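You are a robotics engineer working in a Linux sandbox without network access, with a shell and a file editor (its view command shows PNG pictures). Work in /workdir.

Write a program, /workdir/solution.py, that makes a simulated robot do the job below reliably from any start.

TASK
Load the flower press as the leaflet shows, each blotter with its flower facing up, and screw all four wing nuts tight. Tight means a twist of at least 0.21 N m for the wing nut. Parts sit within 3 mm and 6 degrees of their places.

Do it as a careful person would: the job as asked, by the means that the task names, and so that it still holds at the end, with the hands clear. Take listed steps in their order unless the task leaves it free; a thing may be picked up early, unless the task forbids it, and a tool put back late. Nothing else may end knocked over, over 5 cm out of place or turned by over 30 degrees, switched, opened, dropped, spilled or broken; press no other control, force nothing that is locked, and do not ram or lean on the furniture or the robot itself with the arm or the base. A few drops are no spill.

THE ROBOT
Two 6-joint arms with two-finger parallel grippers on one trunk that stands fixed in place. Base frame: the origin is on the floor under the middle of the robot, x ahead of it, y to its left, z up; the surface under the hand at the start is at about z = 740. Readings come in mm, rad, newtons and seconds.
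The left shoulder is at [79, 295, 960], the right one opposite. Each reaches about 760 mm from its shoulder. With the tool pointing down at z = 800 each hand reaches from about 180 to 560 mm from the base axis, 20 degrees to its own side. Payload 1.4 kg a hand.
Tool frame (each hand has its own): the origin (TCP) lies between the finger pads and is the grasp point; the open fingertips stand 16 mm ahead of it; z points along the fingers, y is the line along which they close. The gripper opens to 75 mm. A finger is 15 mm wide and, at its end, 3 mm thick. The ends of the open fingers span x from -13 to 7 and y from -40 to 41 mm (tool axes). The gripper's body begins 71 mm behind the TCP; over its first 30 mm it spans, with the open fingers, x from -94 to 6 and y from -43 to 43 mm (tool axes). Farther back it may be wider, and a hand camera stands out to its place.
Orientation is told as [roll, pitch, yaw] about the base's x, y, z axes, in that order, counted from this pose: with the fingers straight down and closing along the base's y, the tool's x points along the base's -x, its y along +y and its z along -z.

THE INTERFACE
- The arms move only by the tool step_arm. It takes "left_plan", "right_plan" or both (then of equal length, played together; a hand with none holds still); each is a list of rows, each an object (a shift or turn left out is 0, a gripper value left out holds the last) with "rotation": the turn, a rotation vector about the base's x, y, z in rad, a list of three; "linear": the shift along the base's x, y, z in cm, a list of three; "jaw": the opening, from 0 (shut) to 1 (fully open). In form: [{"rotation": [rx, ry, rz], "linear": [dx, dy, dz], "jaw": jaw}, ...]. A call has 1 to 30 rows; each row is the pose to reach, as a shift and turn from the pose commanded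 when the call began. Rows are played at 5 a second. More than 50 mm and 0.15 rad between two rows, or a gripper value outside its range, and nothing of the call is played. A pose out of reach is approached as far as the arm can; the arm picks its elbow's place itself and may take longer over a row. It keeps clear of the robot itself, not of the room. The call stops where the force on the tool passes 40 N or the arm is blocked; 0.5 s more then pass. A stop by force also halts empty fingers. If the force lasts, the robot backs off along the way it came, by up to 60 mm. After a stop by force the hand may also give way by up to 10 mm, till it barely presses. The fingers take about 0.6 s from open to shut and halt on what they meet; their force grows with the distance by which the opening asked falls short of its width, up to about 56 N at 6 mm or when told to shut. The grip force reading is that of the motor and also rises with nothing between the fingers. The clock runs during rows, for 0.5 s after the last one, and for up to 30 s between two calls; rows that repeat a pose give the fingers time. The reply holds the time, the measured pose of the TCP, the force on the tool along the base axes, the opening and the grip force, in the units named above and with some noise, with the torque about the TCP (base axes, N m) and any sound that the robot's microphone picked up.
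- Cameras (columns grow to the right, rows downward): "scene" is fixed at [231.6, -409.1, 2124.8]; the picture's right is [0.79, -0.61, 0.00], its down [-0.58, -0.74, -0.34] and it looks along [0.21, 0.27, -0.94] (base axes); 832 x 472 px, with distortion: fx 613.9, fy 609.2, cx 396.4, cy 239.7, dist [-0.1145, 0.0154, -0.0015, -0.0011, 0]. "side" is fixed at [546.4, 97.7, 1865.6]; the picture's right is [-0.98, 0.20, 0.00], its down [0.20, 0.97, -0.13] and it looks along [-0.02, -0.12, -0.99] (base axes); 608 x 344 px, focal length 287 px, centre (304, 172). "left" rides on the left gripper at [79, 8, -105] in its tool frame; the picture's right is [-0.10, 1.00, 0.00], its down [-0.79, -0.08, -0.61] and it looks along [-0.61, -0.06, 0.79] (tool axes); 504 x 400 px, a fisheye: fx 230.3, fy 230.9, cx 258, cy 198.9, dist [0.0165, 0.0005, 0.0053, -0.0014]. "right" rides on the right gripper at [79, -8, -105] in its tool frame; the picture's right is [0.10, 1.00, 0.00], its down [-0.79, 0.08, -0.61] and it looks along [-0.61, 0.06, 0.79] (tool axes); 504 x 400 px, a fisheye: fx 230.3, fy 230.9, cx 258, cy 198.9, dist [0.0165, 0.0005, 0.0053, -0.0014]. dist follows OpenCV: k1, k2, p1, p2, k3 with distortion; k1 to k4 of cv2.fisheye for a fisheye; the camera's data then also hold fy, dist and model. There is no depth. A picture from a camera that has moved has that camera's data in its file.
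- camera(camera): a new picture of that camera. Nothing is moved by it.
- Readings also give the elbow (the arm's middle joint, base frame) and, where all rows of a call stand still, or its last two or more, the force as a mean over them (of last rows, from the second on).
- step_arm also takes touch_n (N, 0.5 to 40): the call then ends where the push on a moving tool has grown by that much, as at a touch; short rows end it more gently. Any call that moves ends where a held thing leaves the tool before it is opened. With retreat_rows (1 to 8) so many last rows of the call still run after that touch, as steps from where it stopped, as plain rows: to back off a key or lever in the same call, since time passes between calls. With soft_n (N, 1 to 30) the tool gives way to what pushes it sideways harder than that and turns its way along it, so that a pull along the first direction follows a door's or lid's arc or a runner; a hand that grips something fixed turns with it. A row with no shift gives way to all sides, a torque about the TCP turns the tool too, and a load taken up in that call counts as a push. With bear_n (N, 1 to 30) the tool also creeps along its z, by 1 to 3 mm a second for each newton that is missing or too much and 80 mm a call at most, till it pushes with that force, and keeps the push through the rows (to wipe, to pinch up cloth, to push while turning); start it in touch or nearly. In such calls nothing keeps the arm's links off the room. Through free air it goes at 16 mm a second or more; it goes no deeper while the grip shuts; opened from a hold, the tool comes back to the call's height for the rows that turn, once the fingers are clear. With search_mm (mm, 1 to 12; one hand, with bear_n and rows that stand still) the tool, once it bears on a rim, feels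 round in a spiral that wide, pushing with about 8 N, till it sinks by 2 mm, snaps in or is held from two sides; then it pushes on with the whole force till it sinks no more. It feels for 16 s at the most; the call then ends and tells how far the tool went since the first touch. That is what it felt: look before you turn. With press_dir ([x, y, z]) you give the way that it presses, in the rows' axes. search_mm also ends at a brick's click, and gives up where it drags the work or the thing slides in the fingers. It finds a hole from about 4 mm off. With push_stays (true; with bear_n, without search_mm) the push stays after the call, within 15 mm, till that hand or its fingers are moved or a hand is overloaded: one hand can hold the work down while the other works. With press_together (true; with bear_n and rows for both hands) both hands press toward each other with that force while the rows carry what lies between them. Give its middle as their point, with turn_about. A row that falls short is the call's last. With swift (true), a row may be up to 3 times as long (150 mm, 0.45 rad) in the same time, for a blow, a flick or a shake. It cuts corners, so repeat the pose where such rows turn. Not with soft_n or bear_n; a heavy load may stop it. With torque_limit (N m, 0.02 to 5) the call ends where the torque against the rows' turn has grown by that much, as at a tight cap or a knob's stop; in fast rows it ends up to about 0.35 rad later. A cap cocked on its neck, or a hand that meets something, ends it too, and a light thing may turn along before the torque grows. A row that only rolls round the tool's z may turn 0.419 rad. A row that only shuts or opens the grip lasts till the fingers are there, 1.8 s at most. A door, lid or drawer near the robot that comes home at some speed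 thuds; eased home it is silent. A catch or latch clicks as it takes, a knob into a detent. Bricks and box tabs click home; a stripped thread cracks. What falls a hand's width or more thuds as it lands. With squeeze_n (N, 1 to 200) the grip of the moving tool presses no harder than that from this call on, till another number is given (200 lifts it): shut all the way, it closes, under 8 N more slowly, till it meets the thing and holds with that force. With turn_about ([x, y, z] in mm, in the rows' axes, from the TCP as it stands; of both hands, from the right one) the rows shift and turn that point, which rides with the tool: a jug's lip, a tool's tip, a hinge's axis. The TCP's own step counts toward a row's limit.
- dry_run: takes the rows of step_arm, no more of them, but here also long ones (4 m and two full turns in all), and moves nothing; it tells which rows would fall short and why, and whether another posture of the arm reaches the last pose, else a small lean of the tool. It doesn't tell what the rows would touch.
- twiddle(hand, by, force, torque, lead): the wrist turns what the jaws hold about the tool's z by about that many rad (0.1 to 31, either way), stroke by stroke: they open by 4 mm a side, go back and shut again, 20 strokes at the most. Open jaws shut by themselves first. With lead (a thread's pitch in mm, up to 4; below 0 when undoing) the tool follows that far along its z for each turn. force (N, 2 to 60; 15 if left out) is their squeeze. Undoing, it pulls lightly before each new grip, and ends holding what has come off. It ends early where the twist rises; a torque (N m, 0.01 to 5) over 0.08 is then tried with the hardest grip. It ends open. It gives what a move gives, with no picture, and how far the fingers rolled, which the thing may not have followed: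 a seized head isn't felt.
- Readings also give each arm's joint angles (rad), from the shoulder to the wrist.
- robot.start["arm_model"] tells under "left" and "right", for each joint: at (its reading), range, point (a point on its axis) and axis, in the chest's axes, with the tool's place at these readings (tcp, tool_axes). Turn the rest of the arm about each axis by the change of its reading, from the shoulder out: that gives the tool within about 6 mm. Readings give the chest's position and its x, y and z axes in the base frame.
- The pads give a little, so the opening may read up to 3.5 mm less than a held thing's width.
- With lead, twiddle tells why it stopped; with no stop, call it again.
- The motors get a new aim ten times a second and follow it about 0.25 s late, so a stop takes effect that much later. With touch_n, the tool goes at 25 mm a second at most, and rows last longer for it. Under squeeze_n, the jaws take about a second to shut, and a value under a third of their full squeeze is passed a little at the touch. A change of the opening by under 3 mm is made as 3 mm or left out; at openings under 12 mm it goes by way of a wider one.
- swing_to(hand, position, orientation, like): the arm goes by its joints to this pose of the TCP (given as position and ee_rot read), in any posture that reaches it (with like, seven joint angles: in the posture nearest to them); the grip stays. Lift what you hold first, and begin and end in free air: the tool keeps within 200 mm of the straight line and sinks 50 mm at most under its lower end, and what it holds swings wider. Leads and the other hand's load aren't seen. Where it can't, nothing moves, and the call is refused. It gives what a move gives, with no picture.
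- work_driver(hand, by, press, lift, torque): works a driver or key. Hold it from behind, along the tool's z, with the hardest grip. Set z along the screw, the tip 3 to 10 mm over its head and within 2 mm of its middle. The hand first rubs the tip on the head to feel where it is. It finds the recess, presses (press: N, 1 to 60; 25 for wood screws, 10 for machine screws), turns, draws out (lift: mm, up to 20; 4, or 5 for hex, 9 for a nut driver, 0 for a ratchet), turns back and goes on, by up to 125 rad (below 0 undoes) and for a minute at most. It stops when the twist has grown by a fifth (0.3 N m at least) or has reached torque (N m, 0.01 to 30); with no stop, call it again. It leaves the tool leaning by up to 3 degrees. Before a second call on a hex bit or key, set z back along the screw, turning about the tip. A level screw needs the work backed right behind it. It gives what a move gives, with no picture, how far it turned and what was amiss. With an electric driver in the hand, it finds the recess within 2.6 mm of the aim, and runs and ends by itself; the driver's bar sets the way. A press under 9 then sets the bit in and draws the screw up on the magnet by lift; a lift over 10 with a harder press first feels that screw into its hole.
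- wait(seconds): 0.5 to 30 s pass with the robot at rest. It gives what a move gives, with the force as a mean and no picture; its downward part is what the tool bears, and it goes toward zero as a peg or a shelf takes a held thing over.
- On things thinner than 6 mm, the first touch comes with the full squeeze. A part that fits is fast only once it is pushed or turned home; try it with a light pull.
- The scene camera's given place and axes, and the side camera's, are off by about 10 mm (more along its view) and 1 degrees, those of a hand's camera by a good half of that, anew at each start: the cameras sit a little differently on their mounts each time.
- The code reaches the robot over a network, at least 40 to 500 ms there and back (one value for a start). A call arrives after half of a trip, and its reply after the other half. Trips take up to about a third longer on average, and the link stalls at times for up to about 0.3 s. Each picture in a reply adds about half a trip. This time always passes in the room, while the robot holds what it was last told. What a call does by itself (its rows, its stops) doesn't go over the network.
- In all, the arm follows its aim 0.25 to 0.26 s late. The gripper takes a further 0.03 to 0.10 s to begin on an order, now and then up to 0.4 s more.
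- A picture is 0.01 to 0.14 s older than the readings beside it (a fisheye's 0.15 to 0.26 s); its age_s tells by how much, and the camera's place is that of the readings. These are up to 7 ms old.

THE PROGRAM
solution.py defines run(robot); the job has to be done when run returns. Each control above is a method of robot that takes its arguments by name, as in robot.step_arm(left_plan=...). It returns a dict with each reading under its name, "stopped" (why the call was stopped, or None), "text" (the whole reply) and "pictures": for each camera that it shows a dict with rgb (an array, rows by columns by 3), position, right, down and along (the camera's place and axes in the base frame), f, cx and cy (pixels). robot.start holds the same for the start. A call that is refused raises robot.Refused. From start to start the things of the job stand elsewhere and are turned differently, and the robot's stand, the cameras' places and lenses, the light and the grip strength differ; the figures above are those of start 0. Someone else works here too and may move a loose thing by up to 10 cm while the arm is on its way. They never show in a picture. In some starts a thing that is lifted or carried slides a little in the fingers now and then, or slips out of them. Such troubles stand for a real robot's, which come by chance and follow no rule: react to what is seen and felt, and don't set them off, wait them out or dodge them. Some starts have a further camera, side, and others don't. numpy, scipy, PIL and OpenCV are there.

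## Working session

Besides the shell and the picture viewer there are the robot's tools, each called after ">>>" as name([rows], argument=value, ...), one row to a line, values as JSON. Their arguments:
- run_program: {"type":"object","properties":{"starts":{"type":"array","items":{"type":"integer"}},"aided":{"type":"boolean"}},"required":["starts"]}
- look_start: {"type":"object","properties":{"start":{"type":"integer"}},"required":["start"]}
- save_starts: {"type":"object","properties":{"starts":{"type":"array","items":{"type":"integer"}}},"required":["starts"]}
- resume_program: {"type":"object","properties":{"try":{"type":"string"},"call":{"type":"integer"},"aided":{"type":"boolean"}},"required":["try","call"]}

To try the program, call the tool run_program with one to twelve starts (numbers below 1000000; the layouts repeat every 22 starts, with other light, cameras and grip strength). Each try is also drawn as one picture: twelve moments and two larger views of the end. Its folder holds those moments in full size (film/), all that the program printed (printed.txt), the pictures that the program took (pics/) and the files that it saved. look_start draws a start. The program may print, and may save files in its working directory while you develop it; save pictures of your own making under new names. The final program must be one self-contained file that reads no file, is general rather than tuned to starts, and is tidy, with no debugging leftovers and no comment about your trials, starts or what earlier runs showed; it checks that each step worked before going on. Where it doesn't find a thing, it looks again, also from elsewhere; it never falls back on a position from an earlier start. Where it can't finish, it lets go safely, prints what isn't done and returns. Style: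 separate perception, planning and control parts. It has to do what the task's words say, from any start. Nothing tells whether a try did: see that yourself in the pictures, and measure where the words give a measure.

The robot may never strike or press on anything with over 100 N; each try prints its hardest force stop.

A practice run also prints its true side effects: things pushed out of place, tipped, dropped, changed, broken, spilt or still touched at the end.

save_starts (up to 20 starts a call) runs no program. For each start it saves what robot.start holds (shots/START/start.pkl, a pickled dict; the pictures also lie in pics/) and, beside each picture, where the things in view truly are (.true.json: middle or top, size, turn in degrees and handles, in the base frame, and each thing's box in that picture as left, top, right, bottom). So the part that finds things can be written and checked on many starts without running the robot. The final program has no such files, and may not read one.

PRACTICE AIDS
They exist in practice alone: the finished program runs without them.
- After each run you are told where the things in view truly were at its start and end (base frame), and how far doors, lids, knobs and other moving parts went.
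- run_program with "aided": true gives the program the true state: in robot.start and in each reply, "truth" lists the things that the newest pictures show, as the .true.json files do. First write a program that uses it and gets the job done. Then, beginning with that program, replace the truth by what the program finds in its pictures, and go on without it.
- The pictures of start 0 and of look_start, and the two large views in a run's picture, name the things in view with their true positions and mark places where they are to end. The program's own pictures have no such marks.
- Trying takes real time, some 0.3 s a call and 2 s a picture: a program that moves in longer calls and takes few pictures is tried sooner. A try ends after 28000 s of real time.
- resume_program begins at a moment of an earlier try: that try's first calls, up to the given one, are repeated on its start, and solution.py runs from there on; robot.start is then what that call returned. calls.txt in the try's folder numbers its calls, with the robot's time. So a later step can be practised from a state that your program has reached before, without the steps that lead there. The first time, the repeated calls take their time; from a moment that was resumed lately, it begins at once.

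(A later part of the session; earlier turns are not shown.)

>>> run_program(starts=[110,111,112,113,114,119,121,123,124,125,126,131], aided=true)

```text
start 110: the program ran to its end; ended at 2866 s after 1382 calls; force stops 0; side effects: none; picture: runs/035_start110/film.png
truly, at the start (base frame, mm): press base middle [537.0, 3.0, 774.0], turned -89.0 degrees; felt pad middle [538.0, 443.0, 756.0], turned -90.0 degrees; pink flower blotter middle [538.0, -331.0, 755.0], turned -90.0 degrees; felt pad middle [538.0, 377.0, 756.0], turned -90.0 degrees; yellow flower blotter middle [538.0, -265.0, 755.0], turned -90.0 degrees; press board middle [538.0, 179.0, 759.0], turned -90.0 degrees; felt pad middle [538.0, 311.0, 756.0], turned -90.0 degrees; blue flower blotter middle [538.0, -463.0, 755.0], turned -90.0 degrees; felt pad middle [538.0, 245.0, 756.0], turned -90.0 degrees; purple flower blotter middle [538.0, -397.0, 755.0], turned -90.0 degrees; press board middle [538.0, -199.0, 759.0], turned -90.0 degrees; brass washer middle [518.0, 124.0, 754.0], turned -90.0 degrees; brass washer middle [558.0, 124.0, 754.0], turned -90.0 degrees; brass washer middle [518.0, -144.0, 754.0], turned -90.0 degrees; brass washer middle [558.0, -144.0, 754.0], turned -90.0 degrees; wing nut middle [478.0, 124.0, 753.0], turned -90.0 degrees
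truly, at the end (base frame, mm): press base middle [510.0, 1.0, 774.0], turned -91.0 degrees; felt pad middle [508.0, -42.0, 775.0], turned -91.0 degrees; pink flower blotter middle [511.0, 45.0, 770.0], turned -90.0 degrees; felt pad middle [510.0, 46.0, 775.0], turned -90.0 degrees; yellow flower blotter middle [511.0, 46.0, 780.0], turned -90.0 degrees; press board middle [509.0, 47.0, 788.0], turned -91.0 degrees; felt pad middle [509.0, -42.0, 765.0], turned -90.0 degrees; blue flower blotter middle [509.0, -43.0, 770.0], turned -90.0 degrees; felt pad middle [510.0, 45.0, 765.0], turned -91.0 degrees; purple flower blotter middle [509.0, -42.0, 780.0], turned -91.0 degrees; press board middle [509.0, -44.0, 788.0], turned -90.0 degrees; brass washer middle [568.0, 46.0, 795.0], turned -93.0 degrees; brass washer middle [452.0, 47.0, 795.0], turned -167.0 degrees; brass washer middle [567.0, -44.0, 795.0], turned -95.0 degrees; brass washer middle [451.0, -43.0, 795.0], turned 0.0 degrees; wing nut middle [568.0, 45.0, 803.0], turned -133.0 degrees
While trying to put the near right nut on: the right hand stopped in row 2 (right hand): the held thing left the tool.
While trying to put the near right nut on: the right hand stopped in row 5 (right hand): the held thing left the tool.
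While trying to put the near right nut on: the nut has turned in the fingers.
While trying to slide the press back: the left hand doesn't reach where it is to go.
While trying to slide the press back: the base isn't where it should be.
The press is loaded and all four wing nuts are tight.
calls 1382 clock 2866 real 6613

start 111: the program ran to its end; ended at 2648 s after 1235 calls; force stops 0; side effects: none; picture: runs/035_start111/film.png
truly, at the start (base frame, mm): press base middle [545.0, -73.0, 774.0], turned -90.0 degrees; felt pad middle [488.0, 393.0, 756.0], turned -90.0 degrees; pink flower blotter middle [493.0, -382.0, 755.0], turned -90.0 degrees; felt pad middle [488.0, 327.0, 756.0], turned -90.0 degrees; yellow flower blotter middle [492.0, -316.0, 755.0], turned -90.0 degrees; press board middle [488.0, 129.0, 759.0], turned -90.0 degrees; felt pad middle [488.0, 261.0, 756.0], turned -90.0 degrees; blue flower blotter middle [494.0, -514.0, 755.0], turned -90.0 degrees; felt pad middle [488.0, 195.0, 756.0], turned -90.0 degrees; purple flower blotter middle [493.0, -448.0, 755.0], turned -90.0 degrees; press board middle [492.0, -250.0, 759.0], turned -90.0 degrees; brass washer middle [468.0, 74.0, 754.0], turned -90.0 degrees; brass washer middle [508.0, 74.0, 754.0], turned -90.0 degrees; brass washer middle [472.0, -195.0, 754.0], turned -90.0 degrees; brass washer middle [512.0, -195.0, 754.0], turned -90.0 degrees; wing nut middle [428.0, 74.0, 753.0], turned -90.0 degrees
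truly, at the end (base frame, mm): press base middle [518.0, -57.0, 774.0], turned -90.0 degrees; felt pad middle [518.0, -102.0, 775.0], turned -90.0 degrees; pink flower blotter middle [519.0, -12.0, 770.0], turned -90.0 degrees; felt pad middle [519.0, -13.0, 775.0], turned -90.0 degrees; yellow flower blotter middle [518.0, -13.0, 780.0], turned -90.0 degrees; press board middle [518.0, -12.0, 788.0], turned -91.0 degrees; felt pad middle [518.0, -101.0, 765.0], turned -90.0 degrees; blue flower blotter middle [518.0, -101.0, 770.0], turned -90.0 degrees; felt pad middle [518.0, -13.0, 765.0], turned -90.0 degrees; purple flower blotter middle [518.0, -101.0, 780.0], turned -91.0 degrees; press board middle [517.0, -103.0, 788.0], turned -90.0 degrees; brass washer middle [576.0, -13.0, 795.0], turned -93.0 degrees; brass washer middle [460.0, -12.0, 795.0], turned -94.0 degrees; brass washer middle [576.0, -102.0, 795.0], turned -92.0 degrees; brass washer middle [460.0, -102.0, 795.0], turned -89.0 degrees; wing nut middle [576.0, -14.0, 803.0], turned -107.0 degrees
While trying to slide the press back: the right hand doesn't reach where it is to go.
While trying to slide the press back: the right hand doesn't reach where it is to go.
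While trying to slide the press back: the right hand doesn't reach where it is to go.
While trying to slide the press back: the right hand doesn't reach where it is to go.
While trying to slide the press back: the right hand doesn't reach where it is to go.
While trying to slide the press back: the right hand doesn't reach where it is to go.
The press is loaded and all four wing nuts are tight.
calls 1235 clock 2647 real 6939

start 112: the program ran to its end; ended at 2625 s after 1487 calls; force stops 0; side effects: none; picture: runs/035_start112/film.png
truly, at the start (base frame, mm): press base middle [537.0, -55.0, 774.0], turned -93.0 degrees; felt pad middle [538.0, 393.0, 756.0], turned -90.0 degrees; pink flower blotter middle [543.0, -381.0, 755.0], turned -84.0 degrees; felt pad middle [538.0, 327.0, 756.0], turned -90.0 degrees; yellow flower blotter middle [536.0, -316.0, 755.0], turned -84.0 degrees; press board middle [538.0, 129.0, 759.0], turned -90.0 degrees; felt pad middle [538.0, 261.0, 756.0], turned -90.0 degrees; blue flower blotter middle [558.0, -513.0, 755.0], turned -84.0 degrees; felt pad middle [538.0, 195.0, 756.0], turned -90.0 degrees; purple flower blotter middle [551.0, -447.0, 755.0], turned -84.0 degrees; press board middle [528.0, -250.0, 759.0], turned -84.0 degrees; brass washer middle [518.0, 74.0, 754.0], turned -90.0 degrees; brass washer middle [558.0, 74.0, 754.0], turned -90.0 degrees; brass washer middle [502.0, -198.0, 754.0], turned -84.0 degrees; brass washer middle [542.0, -193.0, 754.0], turned -84.0 degrees; wing nut middle [478.0, 74.0, 753.0], turned -90.0 degrees
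truly, at the end (base frame, mm): press base middle [503.0, -50.0, 774.0], turned -89.0 degrees; felt pad middle [503.0, -95.0, 775.0], turned -89.0 degrees; pink flower blotter middle [504.0, -6.0, 770.0], turned -89.0 degrees; felt pad middle [502.0, -5.0, 775.0], turned -89.0 degrees; yellow flower blotter middle [503.0, -5.0, 780.0], turned -89.0 degrees; press board middle [503.0, -5.0, 788.0], turned -89.0 degrees; felt pad middle [505.0, -95.0, 765.0], turned -89.0 degrees; blue flower blotter middle [504.0, -95.0, 770.0], turned -89.0 degrees; felt pad middle [502.0, -6.0, 765.0], turned -89.0 degrees; purple flower blotter middle [505.0, -94.0, 780.0], turned -89.0 degrees; press board middle [505.0, -95.0, 788.0], turned -89.0 degrees; brass washer middle [445.0, -6.0, 795.0], turned -165.0 degrees; brass washer middle [562.0, -94.0, 795.0], turned -86.0 degrees; brass washer middle [446.0, -95.0, 795.0], turned -8.0 degrees; wing nut middle [561.0, -5.0, 803.0], turned -136.0 degrees; wing nut middle [446.0, -95.0, 803.0], turned 60.0 degrees
While trying to put the near right nut on: the nut isn't where it should be.
While trying to put the near right nut on: the nut isn't where it should be.
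While trying to put the near right nut on: the nut isn't where it should be.
While trying to put the near right nut on: the nut isn't where it should be.
While trying to put the near right nut on: the nut isn't where it should be.
While trying to put the near right nut on: the nut isn't where it should be.
While trying to put the near right nut on: the fingers didn't get hold of the nut.
While trying to put the near right nut on: the nut isn't where it should be.
While trying to slide the press back: the right hand doesn't reach where it is to go.
While trying to slide the press back: the base stands otherwise than planned for.
While trying to slide the press back: the right hand doesn't reach where it is to go.
The press is loaded and all four wing nuts are tight.
calls 1487 clock 2625 real 6528

start 113: the program ran to its end; ended at 2722 s after 1654 calls; force stops 0; side effects: none; picture: runs/035_start113/film.png
truly, at the start (base frame, mm): press base middle [542.0, 46.0, 774.0], turned -88.0 degrees; felt pad middle [488.0, 493.0, 756.0], turned -90.0 degrees; pink flower blotter middle [513.0, -282.0, 755.0], turned -95.0 degrees; felt pad middle [488.0, 427.0, 756.0], turned -90.0 degrees; yellow flower blotter middle [519.0, -216.0, 755.0], turned -95.0 degrees; press board middle [579.0, 234.0, 754.0], turned 92.0 degrees; felt pad middle [488.0, 361.0, 756.0], turned -90.0 degrees; blue flower blotter middle [500.0, -413.0, 755.0], turned -95.0 degrees; felt pad middle [488.0, 295.0, 756.0], turned -90.0 degrees; purple flower blotter middle [506.0, -348.0, 755.0], turned -95.0 degrees; press board middle [525.0, -150.0, 759.0], turned -95.0 degrees; brass washer middle [468.0, 174.0, 754.0], turned -90.0 degrees; brass washer middle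 [508.0, 174.0, 754.0], turned -90.0 degrees; brass washer middle [510.0, -94.0, 754.0], turned -95.0 degrees; brass washer middle [550.0, -98.0, 754.0], turned -95.0 degrees; wing nut middle [428.0, 174.0, 753.0], turned -90.0 degrees
truly, at the end (base frame, mm): press base middle [513.0, 33.0, 774.0], turned -91.0 degrees; felt pad middle [514.0, -10.0, 775.0], turned -91.0 degrees; pink flower blotter middle [514.0, 76.0, 770.0], turned -91.0 degrees; felt pad middle [514.0, 77.0, 775.0], turned -91.0 degrees; yellow flower blotter middle [514.0, 77.0, 780.0], turned -91.0 degrees; press board middle [513.0, -12.0, 788.0], turned 89.0 degrees; felt pad middle [513.0, -11.0, 765.0], turned -91.0 degrees; blue flower blotter middle [513.0, -10.0, 770.0], turned -91.0 degrees; felt pad middle [514.0, 76.0, 765.0], turned -91.0 degrees; purple flower blotter middle [514.0, -11.0, 780.0], turned -91.0 degrees; press board middle [513.0, 78.0, 788.0], turned -91.0 degrees; brass washer middle [456.0, 78.0, 795.0], turned -88.0 degrees; brass washer middle [455.0, -10.0, 795.0], turned -7.0 degrees; wing nut middle [572.0, 76.0, 803.0], turned -131.0 degrees; wing nut middle [571.0, -12.0, 803.0], turned -76.0 degrees; wing nut middle [456.0, 78.0, 803.0], turned -133.0 degrees
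While trying to put the far right nut on: the nut has turned in the fingers.
While trying to tighten the near left nut: the nut doesn't come tight.
While trying to slide the press back: the left hand doesn't reach where it is to go.
While trying to slide the press back: the base isn't where it should be.
While trying to slide the press back: the left hand doesn't reach where it is to go.
While trying to slide the press back: the left hand doesn't reach where it is to go.
While trying to slide the press back: the left hand doesn't reach where it is to go.
While trying to slide the press back: the left hand doesn't reach where it is to go.
While trying to slide the press back: the left hand doesn't reach where it is to go.
While trying to slide the press back: the left hand doesn't reach where it is to go.
While trying to slide the press back: the left hand doesn't reach where it is to go.
While trying to slide the press back: the left hand doesn't reach where it is to go.
While trying to slide the press back: the left hand doesn't reach where it is to go.
While trying to slide the press back: the left hand doesn't reach where it is to go.
While trying to slide the press back: the left hand doesn't reach where it is to go.
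While trying to slide the press back: the left hand doesn't reach where it is to go.
While trying to slide the press back: the left hand doesn't reach where it is to go.
While trying to slide the press back: the left hand doesn't reach where it is to go.
While trying to slide the press back: the left hand doesn't reach where it is to go.
While trying to slide the press back: the left hand doesn't reach where it is to go.
While trying to slide the press back: the left hand doesn't reach where it is to go.
While trying to slide the press back: the left hand doesn't reach where it is to go.
While trying to slide the press back: the left hand doesn't reach where it is to go.
While trying to slide the press back: the left hand doesn't reach where it is to go.
While trying to slide the press back: the left hand doesn't reach where it is to go.
While trying to slide the press back: the left hand doesn't reach where it is to go.
Not done: slide the press back.
calls 1654 clock 2721 real 7630

start 114: the program ran to its end; ended at 3635 s after 1897 calls; force stops 0; side effects: none; picture: runs/035_start114/film.png
truly, at the start (base frame, mm): press base middle [537.0, -7.0, 774.0], turned -82.0 degrees; felt pad middle [488.0, 444.0, 756.0], turned -90.0 degrees; pink flower blotter middle [488.0, -331.0, 755.0], turned -90.0 degrees; felt pad middle [488.0, 378.0, 756.0], turned -90.0 degrees; yellow flower blotter middle [488.0, -265.0, 755.0], turned -90.0 degrees; press board middle [488.0, 180.0, 759.0], turned -90.0 degrees; felt pad middle [488.0, 312.0, 756.0], turned -90.0 degrees; blue flower blotter middle [488.0, -463.0, 755.0], turned -90.0 degrees; felt pad middle [488.0, 246.0, 756.0], turned -90.0 degrees; purple flower blotter middle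 [488.0, -397.0, 755.0], turned -90.0 degrees; press board middle [488.0, -199.0, 759.0], turned -90.0 degrees; brass washer middle [468.0, 125.0, 754.0], turned -90.0 degrees; brass washer middle [508.0, 125.0, 754.0], turned -90.0 degrees; brass washer middle [468.0, -144.0, 754.0], turned -90.0 degrees; brass washer middle [508.0, -144.0, 754.0], turned -90.0 degrees; wing nut middle [540.0, 113.0, 751.0], turned 127.0 degrees
truly, at the end (base frame, mm): press base middle [496.0, -8.0, 774.0], turned -86.0 degrees; felt pad middle [500.0, -52.0, 775.0], turned -86.0 degrees; pink flower blotter middle [494.0, 35.0, 770.0], turned -86.0 degrees; felt pad middle [494.0, 37.0, 775.0], turned -86.0 degrees; yellow flower blotter middle [493.0, 37.0, 780.0], turned -86.0 degrees; press board middle [494.0, 38.0, 788.0], turned -86.0 degrees; felt pad middle [500.0, -51.0, 765.0], turned -86.0 degrees; blue flower blotter middle [500.0, -50.0, 770.0], turned -86.0 degrees; felt pad middle [494.0, 36.0, 765.0], turned -86.0 degrees; purple flower blotter middle [499.0, -51.0, 780.0], turned -86.0 degrees; press board middle [500.0, -53.0, 788.0], turned 94.0 degrees; brass washer middle [551.0, 40.0, 795.0], turned -88.0 degrees; brass washer middle [435.0, 33.0, 795.0], turned -89.0 degrees; brass washer middle [557.0, -48.0, 795.0], turned -87.0 degrees; brass washer middle [441.0, -56.0, 795.0], turned -30.0 degrees; wing nut middle [557.0, -47.0, 803.0], turned 99.0 degrees
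While trying to put the right board on: the right hand stopped in row 5 (right hand): the held thing left the tool.
While trying to put the right board on: the board isn't where it should be.
While trying to slide the press back: the left hand doesn't reach where it is to go.
While trying to slide the press back: the base isn't where it should be.
While trying to slide the press back: the left hand doesn't reach where it is to go.
While trying to slide the press back: the base isn't where it should be.
While trying to slide the press back: the left hand doesn't reach where it is to go.
While trying to slide the press back: the base isn't where it should be.
While trying to slide the press back: the left hand doesn't reach where it is to go.
While trying to slide the press back: the base isn't where it should be.
While trying to slide the press back: the left hand doesn't reach where it is to go.
While trying to slide the press back: the base isn't where it should be.
While trying to slide the press back: the left hand doesn't reach where it is to go.
Not done: slide the press back.
calls 1897 clock 3635 real 7130

start 119: the program ran to its end; ended at 2957 s after 1396 calls; force stops 0; side effects: none; picture: runs/035_start119/film.png
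truly, at the start (base frame, mm): press base middle [537.0, -66.0, 774.0], turned -88.0 degrees; felt pad middle [538.0, 393.0, 756.0], turned -90.0 degrees; pink flower blotter middle [546.0, -380.0, 755.0], turned -88.0 degrees; felt pad middle [538.0, 327.0, 756.0], turned -90.0 degrees; yellow flower blotter middle [544.0, -314.0, 755.0], turned -88.0 degrees; press board middle [538.0, 129.0, 759.0], turned -90.0 degrees; felt pad middle [538.0, 261.0, 756.0], turned -90.0 degrees; blue flower blotter middle [550.0, -512.0, 755.0], turned -88.0 degrees; felt pad middle [538.0, 195.0, 756.0], turned -90.0 degrees; purple flower blotter middle [548.0, -446.0, 755.0], turned -88.0 degrees; press board middle [543.0, -248.0, 759.0], turned -88.0 degrees; brass washer middle [518.0, 74.0, 754.0], turned -90.0 degrees; brass washer middle [558.0, 74.0, 754.0], turned -90.0 degrees; brass washer middle [521.0, -194.0, 754.0], turned -88.0 degrees; brass washer middle [561.0, -193.0, 754.0], turned -88.0 degrees; wing nut middle [478.0, 74.0, 753.0], turned -90.0 degrees
truly, at the end (base frame, mm): press base middle [508.0, -50.0, 774.0], turned -89.0 degrees; felt pad middle [509.0, -95.0, 775.0], turned -89.0 degrees; pink flower blotter middle [508.0, -6.0, 770.0], turned -89.0 degrees; felt pad middle [508.0, -6.0, 775.0], turned -89.0 degrees; yellow flower blotter middle [509.0, -6.0, 780.0], turned -89.0 degrees; press board middle [507.0, -5.0, 788.0], turned -89.0 degrees; felt pad middle [509.0, -95.0, 765.0], turned -89.0 degrees; blue flower blotter middle [510.0, -95.0, 770.0], turned -89.0 degrees; felt pad middle [508.0, -6.0, 765.0], turned -89.0 degrees; purple flower blotter middle [510.0, -93.0, 780.0], turned -89.0 degrees; press board middle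 [510.0, -95.0, 788.0], turned -89.0 degrees; brass washer middle [565.0, -4.0, 795.0], turned -89.0 degrees; brass washer middle [450.0, -7.0, 794.0], turned -176.0 degrees; brass washer middle [567.0, -93.0, 795.0], turned -87.0 degrees; brass washer middle [451.0, -95.0, 794.0], turned -29.0 degrees; wing nut middle [565.0, -5.0, 803.0], turned -134.0 degrees
While trying to put the near right nut on: the nut has turned in the fingers.
While trying to slide the press back: the right hand doesn't reach where it is to go.
The press is loaded and all four wing nuts are tight.
calls 1396 clock 2956 real 7587

start 121: the program ran to its end; ended at 2351 s after 1343 calls; force stops 0; side effects: none; picture: runs/035_start121/film.png
truly, at the start (base frame, mm): press base middle [476.0, 141.0, 774.0], turned -91.0 degrees; felt pad middle [438.0, 593.0, 756.0], turned -90.0 degrees; pink flower blotter middle [438.0, -181.0, 755.0], turned -90.0 degrees; felt pad middle [438.0, 527.0, 756.0], turned -90.0 degrees; yellow flower blotter middle [438.0, -116.0, 755.0], turned -90.0 degrees; press board middle [438.0, 329.0, 759.0], turned -90.0 degrees; felt pad middle [438.0, 461.0, 756.0], turned -90.0 degrees; blue flower blotter middle [438.0, -314.0, 755.0], turned -90.0 degrees; felt pad middle [438.0, 395.0, 756.0], turned -90.0 degrees; purple flower blotter middle [438.0, -247.0, 755.0], turned -90.0 degrees; press board middle [438.0, -50.0, 759.0], turned -90.0 degrees; brass washer middle [418.0, 274.0, 754.0], turned -90.0 degrees; brass washer middle [458.0, 274.0, 754.0], turned -90.0 degrees; brass washer middle [418.0, 5.0, 754.0], turned -90.0 degrees; brass washer middle [458.0, 5.0, 754.0], turned -90.0 degrees; wing nut middle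 [340.0, 324.0, 746.0], turned -85.0 degrees
truly, at the end (base frame, mm): press base middle [452.0, 130.0, 774.0], turned -90.0 degrees; felt pad middle [451.0, 85.0, 775.0], turned -89.0 degrees; pink flower blotter middle [453.0, 174.0, 770.0], turned -90.0 degrees; felt pad middle [452.0, 174.0, 775.0], turned -90.0 degrees; yellow flower blotter middle [451.0, 174.0, 780.0], turned -90.0 degrees; press board middle [452.0, 175.0, 788.0], turned -90.0 degrees; felt pad middle [452.0, 86.0, 765.0], turned -90.0 degrees; blue flower blotter middle [452.0, 86.0, 770.0], turned -90.0 degrees; felt pad middle [452.0, 174.0, 765.0], turned -90.0 degrees; purple flower blotter middle [453.0, 86.0, 780.0], turned -90.0 degrees; press board middle [452.0, 86.0, 788.0], turned -90.0 degrees; brass washer middle [509.0, 175.0, 795.0], turned -91.0 degrees; brass washer middle [394.0, 174.0, 795.0], turned -96.0 degrees; brass washer middle [510.0, 85.0, 795.0], turned -91.0 degrees; brass washer middle [394.0, 86.0, 794.0], turned -91.0 degrees; wing nut middle [394.0, 174.0, 803.0], turned 50.0 degrees
While trying to put the near right nut on: the nut has turned in the fingers.
The press is loaded and all four wing nuts are tight.
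calls 1343 clock 2350 real 5761

start 123: the program ran to its end; ended at 2519 s after 1322 calls; force stops 0; side effects: none; picture: runs/035_start123/film.png
truly, at the start (base frame, mm): press base middle [556.0, 80.0, 774.0], turned -90.0 degrees; felt pad middle [538.0, 543.0, 756.0], turned -90.0 degrees; pink flower blotter middle [538.0, -232.0, 755.0], turned -90.0 degrees; felt pad middle [538.0, 477.0, 756.0], turned -90.0 degrees; yellow flower blotter middle [538.0, -166.0, 755.0], turned -90.0 degrees; press board middle [538.0, 279.0, 759.0], turned -90.0 degrees; felt pad middle [538.0, 411.0, 756.0], turned -90.0 degrees; blue flower blotter middle [538.0, -363.0, 755.0], turned -90.0 degrees; felt pad middle [538.0, 345.0, 756.0], turned -90.0 degrees; purple flower blotter middle [538.0, -298.0, 755.0], turned -90.0 degrees; press board middle [541.0, -54.0, 759.0], turned -83.0 degrees; brass washer middle [518.0, 224.0, 754.0], turned -90.0 degrees; brass washer middle [558.0, 224.0, 754.0], turned -90.0 degrees; wing nut middle [478.0, 224.0, 753.0], turned -90.0 degrees; wing nut middle [598.0, 224.0, 753.0], turned -90.0 degrees; wing nut middle [435.0, -23.0, 746.0], turned 68.0 degrees
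truly, at the end (base frame, mm): press base middle [526.0, 75.0, 774.0], turned -91.0 degrees; felt pad middle [526.0, 31.0, 775.0], turned -91.0 degrees; pink flower blotter middle [528.0, 119.0, 770.0], turned -91.0 degrees; felt pad middle [526.0, 119.0, 775.0], turned -91.0 degrees; yellow flower blotter middle [528.0, 120.0, 780.0], turned -91.0 degrees; press board middle [526.0, 30.0, 788.0], turned -91.0 degrees; felt pad middle [524.0, 31.0, 765.0], turned -91.0 degrees; blue flower blotter middle [526.0, 32.0, 770.0], turned -91.0 degrees; felt pad middle [528.0, 119.0, 765.0], turned -91.0 degrees; purple flower blotter middle [526.0, 32.0, 780.0], turned -91.0 degrees; press board middle [528.0, 121.0, 788.0], turned -91.0 degrees; brass washer middle [585.0, 119.0, 795.0], turned -92.0 degrees; brass washer middle [469.0, 121.0, 795.0], turned -152.0 degrees; brass washer middle [467.0, 32.0, 795.0], turned -42.0 degrees; wing nut middle [585.0, 118.0, 803.0], turned -134.0 degrees; wing nut middle [583.0, 30.0, 803.0], turned -131.0 degrees
While trying to slide the press back: the left hand doesn't reach where it is to go.
While trying to slide the press back: the base isn't where it should be.
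While trying to slide the press back: the left hand doesn't reach where it is to go.
While trying to slide the press back: the base isn't where it should be.
While trying to slide the press back: the left hand doesn't reach where it is to go.
While trying to slide the press back: the base isn't where it should be.
While trying to slide the press back: the left hand doesn't reach where it is to go.
While trying to slide the press back: the left hand doesn't reach where it is to go.
While trying to slide the press back: the left hand doesn't reach where it is to go.
While trying to slide the press back: the left hand doesn't reach where it is to go.
While trying to slide the press back: the left hand doesn't reach where it is to go.
While trying to slide the press back: the left hand doesn't reach where it is to go.
The press is loaded and all four wing nuts are tight.
calls 1322 clock 2519 real 6646

start 124: the program ran to its end; ended at 2184 s after 1192 calls; force stops 0; side effects: none; picture: runs/035_start124/film.png
truly, at the start (base frame, mm): press base middle [517.0, -59.0, 774.0], turned -98.0 degrees; felt pad middle [538.0, 393.0, 756.0], turned -90.0 degrees; pink flower blotter middle [519.0, -381.0, 755.0], turned -88.0 degrees; felt pad middle [538.0, 327.0, 756.0], turned -90.0 degrees; yellow flower blotter middle [517.0, -315.0, 755.0], turned -88.0 degrees; press board middle [538.0, 129.0, 759.0], turned -90.0 degrees; felt pad middle [538.0, 261.0, 756.0], turned -90.0 degrees; blue flower blotter middle [522.0, -513.0, 755.0], turned -88.0 degrees; felt pad middle [538.0, 195.0, 756.0], turned -90.0 degrees; purple flower blotter middle [520.0, -447.0, 755.0], turned -88.0 degrees; press board middle [468.0, -259.0, 758.0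], turned -96.0 degrees; brass washer middle [518.0, 74.0, 754.0], turned -90.0 degrees; brass washer middle [558.0, 74.0, 754.0], turned -90.0 degrees; brass washer middle [493.0, -194.0, 754.0], turned -88.0 degrees; brass washer middle [533.0, -193.0, 754.0], turned -88.0 degrees; wing nut middle [478.0, 74.0, 753.0], turned -90.0 degrees
truly, at the end (base frame, mm): press base middle [491.0, -54.0, 774.0], turned -95.0 degrees; felt pad middle [486.0, -98.0, 775.0], turned -95.0 degrees; pink flower blotter middle [495.0, -11.0, 770.0], turned -96.0 degrees; felt pad middle [495.0, -11.0, 775.0], turned -95.0 degrees; yellow flower blotter middle [496.0, -11.0, 780.0], turned -95.0 degrees; press board middle [496.0, -9.0, 788.0], turned -95.0 degrees; felt pad middle [487.0, -98.0, 765.0], turned -96.0 degrees; blue flower blotter middle [487.0, -97.0, 770.0], turned -95.0 degrees; felt pad middle [496.0, -11.0, 765.0], turned -95.0 degrees; purple flower blotter middle [487.0, -97.0, 780.0], turned -95.0 degrees; press board middle [487.0, -99.0, 788.0], turned -95.0 degrees; brass washer middle [553.0, -15.0, 794.0], turned -101.0 degrees; brass washer middle [438.0, -5.0, 795.0], turned -161.0 degrees; brass washer middle [544.0, -103.0, 795.0], turned -95.0 degrees; brass washer middle [429.0, -93.0, 795.0], turned -114.0 degrees; wing nut middle [553.0, -16.0, 803.0], turned 170.0 degrees
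While trying to slide the press back: the right hand doesn't reach where it is to go.
While trying to slide the press back: the right hand doesn't reach where it is to go.
The press is loaded and all four wing nuts are tight.
calls 1192 clock 2183 real 6980

start 125: the program ran to its end; ended at 3479 s after 1806 calls; force stops 0; side effects: none; picture: runs/035_start125/film.png
truly, at the start (base frame, mm): press base middle [510.0, -10.0, 774.0], turned -89.0 degrees; felt pad middle [488.0, 443.0, 756.0], turned -90.0 degrees; pink flower blotter middle [487.0, -327.0, 755.0], turned -87.0 degrees; felt pad middle [488.0, 377.0, 756.0], turned -90.0 degrees; yellow flower blotter middle [484.0, -261.0, 755.0], turned -87.0 degrees; press board middle [488.0, 179.0, 759.0], turned -90.0 degrees; felt pad middle [488.0, 311.0, 756.0], turned -90.0 degrees; blue flower blotter middle [493.0, -459.0, 755.0], turned -87.0 degrees; felt pad middle [488.0, 245.0, 756.0], turned -90.0 degrees; purple flower blotter middle [490.0, -393.0, 755.0], turned -87.0 degrees; press board middle [480.0, -195.0, 759.0], turned -87.0 degrees; brass washer middle [468.0, 124.0, 754.0], turned -90.0 degrees; brass washer middle [508.0, 124.0, 754.0], turned -90.0 degrees; brass washer middle [458.0, -141.0, 754.0], turned -87.0 degrees; brass washer middle [498.0, -139.0, 754.0], turned -87.0 degrees; wing nut middle [552.0, 107.0, 751.0], turned -9.0 degrees
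truly, at the end (base frame, mm): press base middle [478.0, -2.0, 774.0], turned -91.0 degrees; felt pad middle [478.0, -47.0, 775.0], turned -91.0 degrees; pink flower blotter middle [478.0, 42.0, 770.0], turned -91.0 degrees; felt pad middle [478.0, 43.0, 775.0], turned -91.0 degrees; yellow flower blotter middle [479.0, 43.0, 780.0], turned -91.0 degrees; press board middle [480.0, 43.0, 788.0], turned -91.0 degrees; felt pad middle [478.0, -46.0, 765.0], turned -91.0 degrees; blue flower blotter middle [478.0, -46.0, 770.0], turned -91.0 degrees; felt pad middle [479.0, 42.0, 765.0], turned -91.0 degrees; purple flower blotter middle [476.0, -45.0, 780.0], turned -91.0 degrees; press board middle [477.0, -47.0, 788.0], turned -91.0 degrees; brass washer middle [421.0, 43.0, 795.0], turned -92.0 degrees; brass washer middle [535.0, -47.0, 795.0], turned -97.0 degrees; brass washer middle [419.0, -46.0, 795.0], turned -98.0 degrees; wing nut middle [535.0, -47.0, 803.0], turned 94.0 degrees; wing nut middle [419.0, -45.0, 803.0], turned 46.0 degrees
While trying to slide the press back: the left hand doesn't reach where it is to go.
While trying to slide the press back: the base isn't where it should be.
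While trying to slide the press back: the left hand doesn't reach where it is to go.
While trying to slide the press back: the base isn't where it should be.
While trying to slide the press back: the left hand doesn't reach where it is to go.
While trying to slide the press back: the base isn't where it should be.
While trying to slide the press back: the left hand stopped in row 30 (left hand): the arm was blocked.
While trying to slide the press back: the left hand doesn't arrive where it is to go.
While trying to slide the press back: the left hand doesn't reach where it is to go.
While trying to slide the press back: the left hand doesn't reach where it is to go.
While trying to slide the press back: the left hand doesn't reach where it is to go.
While trying to slide the press back: the right hand doesn't reach where it is to go.
While trying to slide the press back: the left hand doesn't reach where it is to go.
The press is loaded and all four wing nuts are tight.
calls 1806 clock 3478 real 7582

start 126: the program ran to its end; ended at 4227 s after 2533 calls; force stops 0; side effects: fp board0 is still touched; fp board1 is still touched; picture: runs/035_start126/film.png
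truly, at the start (base frame, mm): press base middle [532.0, -8.0, 774.0], turned -90.0 degrees; felt pad middle [538.0, 443.0, 756.0], turned -90.0 degrees; pink flower blotter middle [522.0, -323.0, 755.0], turned -88.0 degrees; felt pad middle [538.0, 377.0, 756.0], turned -90.0 degrees; yellow flower blotter middle [519.0, -257.0, 755.0], turned -88.0 degrees; press board middle [538.0, 179.0, 759.0], turned -90.0 degrees; felt pad middle [538.0, 311.0, 756.0], turned -90.0 degrees; blue flower blotter middle [526.0, -455.0, 755.0], turned -88.0 degrees; felt pad middle [538.0, 245.0, 756.0], turned -90.0 degrees; purple flower blotter middle [524.0, -389.0, 755.0], turned -88.0 degrees; press board middle [517.0, -191.0, 759.0], turned -88.0 degrees; brass washer middle [518.0, 124.0, 754.0], turned -90.0 degrees; brass washer middle [558.0, 124.0, 754.0], turned -90.0 degrees; brass washer middle [495.0, -137.0, 754.0], turned -88.0 degrees; brass washer middle [535.0, -135.0, 754.0], turned -88.0 degrees; wing nut middle [478.0, 124.0, 753.0], turned -90.0 degrees
truly, at the end (base frame, mm): press base middle [499.0, -1.0, 774.0], turned -91.0 degrees; felt pad middle [499.0, -45.0, 775.0], turned -90.0 degrees; pink flower blotter middle [501.0, 43.0, 770.0], turned -90.0 degrees; felt pad middle [500.0, 44.0, 775.0], turned -90.0 degrees; yellow flower blotter middle [501.0, 44.0, 780.0], turned -90.0 degrees; press board middle [501.0, 44.0, 788.0], turned -91.0 degrees; felt pad middle [500.0, -45.0, 765.0], turned -90.0 degrees; blue flower blotter middle [499.0, -45.0, 770.0], turned -91.0 degrees; felt pad middle [501.0, 43.0, 765.0], turned -90.0 degrees; purple flower blotter middle [500.0, -44.0, 780.0], turned -91.0 degrees; press board middle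 [498.0, -46.0, 788.0], turned -90.0 degrees; brass washer middle [558.0, 44.0, 794.0], turned -96.0 degrees; brass washer middle [441.0, -44.0, 794.0], turned 177.0 degrees; brass washer middle [442.0, 44.0, 794.0], turned -92.0 degrees; brass washer middle [557.0, -46.0, 794.0], turned -89.0 degrees; wing nut middle [558.0, 43.0, 803.0], turned -129.0 degrees
While trying to put the near right nut on: the nut has turned in the fingers.
While trying to put the near right nut on: the nut has turned in the fingers.
While trying to put the near right nut on: the nut has turned in the fingers.
While trying to tighten the near left nut: the nut doesn't come tight.
While trying to tighten the near left nut: the nut doesn't come tight.
While trying to tighten the near left nut: the nut doesn't come tight.
While trying to tighten the near left nut: the nut doesn't come tight.
While trying to tighten the near left nut: the nut doesn't come tight.
While trying to tighten the near left nut: the nut doesn't come tight.
While trying to tighten the near left nut: the nut doesn't come tight.
While trying to tighten the near left nut: the nut doesn't come tight.
While trying to tighten the near left nut: the nut doesn't come tight.
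While trying to tighten the near left nut: the nut doesn't come tight.
While trying to slide the press back: the left hand doesn't reach where it is to go.
While trying to slide the press back: the base isn't where it should be.
While trying to slide the press back: the left hand doesn't reach where it is to go.
While trying to slide the press back: the base stands otherwise than planned for.
While trying to slide the press back: the left hand doesn't reach where it is to go.
While trying to slide the press back: the left hand doesn't reach where it is to go.
While trying to slide the press back: the left hand doesn't reach where it is to go.
While trying to slide the press back: the left hand doesn't reach where it is to go.
While trying to slide the press back: the left hand doesn't reach where it is to go.
While trying to slide the press back: the left hand doesn't reach where it is to go.
While trying to slide the press back: the left hand doesn't reach where it is to go.
stopped on purpose
calls 2533 clock 4226 real 9005

start 131: the program ran to its end; ended at 3821 s after 1967 calls; force stops 0; side effects: none; picture: runs/035_start131/film.png
truly, at the start (base frame, mm): press base middle [544.0, 142.0, 774.0], turned -98.0 degrees; felt pad middle [538.0, 593.0, 756.0], turned -90.0 degrees; pink flower blotter middle [538.0, -181.0, 755.0], turned -90.0 degrees; felt pad middle [538.0, 527.0, 756.0], turned -90.0 degrees; yellow flower blotter middle [538.0, -115.0, 755.0], turned -90.0 degrees; press board middle [538.0, 329.0, 759.0], turned -90.0 degrees; felt pad middle [538.0, 461.0, 756.0], turned -90.0 degrees; blue flower blotter middle [538.0, -313.0, 755.0], turned -90.0 degrees; felt pad middle [538.0, 395.0, 756.0], turned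 -90.0 degrees; purple flower blotter middle [538.0, -247.0, 755.0], turned -90.0 degrees; press board middle [538.0, -49.0, 759.0], turned -90.0 degrees; brass washer middle [518.0, 274.0, 754.0], turned -90.0 degrees; brass washer middle [558.0, 274.0, 754.0], turned -90.0 degrees; brass washer middle [518.0, 6.0, 754.0], turned -90.0 degrees; brass washer middle [558.0, 6.0, 754.0], turned -90.0 degrees; wing nut middle [478.0, 274.0, 753.0], turned -90.0 degrees
truly, at the end (base frame, mm): press base middle [344.0, 7.0, 774.0], turned -92.0 degrees; felt pad middle [342.0, -37.0, 775.0], turned -92.0 degrees; pink flower blotter middle [346.0, 51.0, 770.0], turned -92.0 degrees; felt pad middle [346.0, 51.0, 775.0], turned -92.0 degrees; yellow flower blotter middle [346.0, 50.0, 780.0], turned -92.0 degrees; press board middle [342.0, -36.0, 788.0], turned -92.0 degrees; felt pad middle [343.0, -36.0, 765.0], turned -92.0 degrees; blue flower blotter middle [342.0, -36.0, 770.0], turned -92.0 degrees; felt pad middle [345.0, 51.0, 765.0], turned -92.0 degrees; purple flower blotter middle [342.0, -36.0, 780.0], turned -92.0 degrees; press board middle [346.0, 50.0, 788.0], turned -92.0 degrees; brass washer middle [400.0, -39.0, 795.0], turned -32.0 degrees; brass washer middle [285.0, -35.0, 795.0], turned -62.0 degrees; brass washer middle [404.0, 49.0, 795.0], turned -93.0 degrees; brass washer middle [288.0, 53.0, 795.0], turned -147.0 degrees; wing nut middle [400.0, -39.0, 803.0], turned -84.0 degrees
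While trying to put the near left nut on: the nut has turned in the fingers.
While trying to put the near left nut on: the nut isn't where it should be.
While trying to put the near left nut on: the fingers didn't get hold of the nut.
While trying to tighten the near left nut: the nut doesn't come tight.
While trying to tighten the near left nut: the nut doesn't come tight.
While trying to tighten the near left nut: the nut doesn't come tight.
While trying to tighten the near left nut: the nut doesn't come tight.
While trying to tighten the near left nut: the nut doesn't come tight.
While trying to tighten the near left nut: the nut doesn't come tight.
While trying to tighten the near left nut: the nut doesn't come tight.
While trying to tighten the near left nut: the nut doesn't come tight.
While trying to tighten the near left nut: the nut doesn't come tight.
Not done: tighten the near left nut.
calls 1967 clock 3820 real 8972
```

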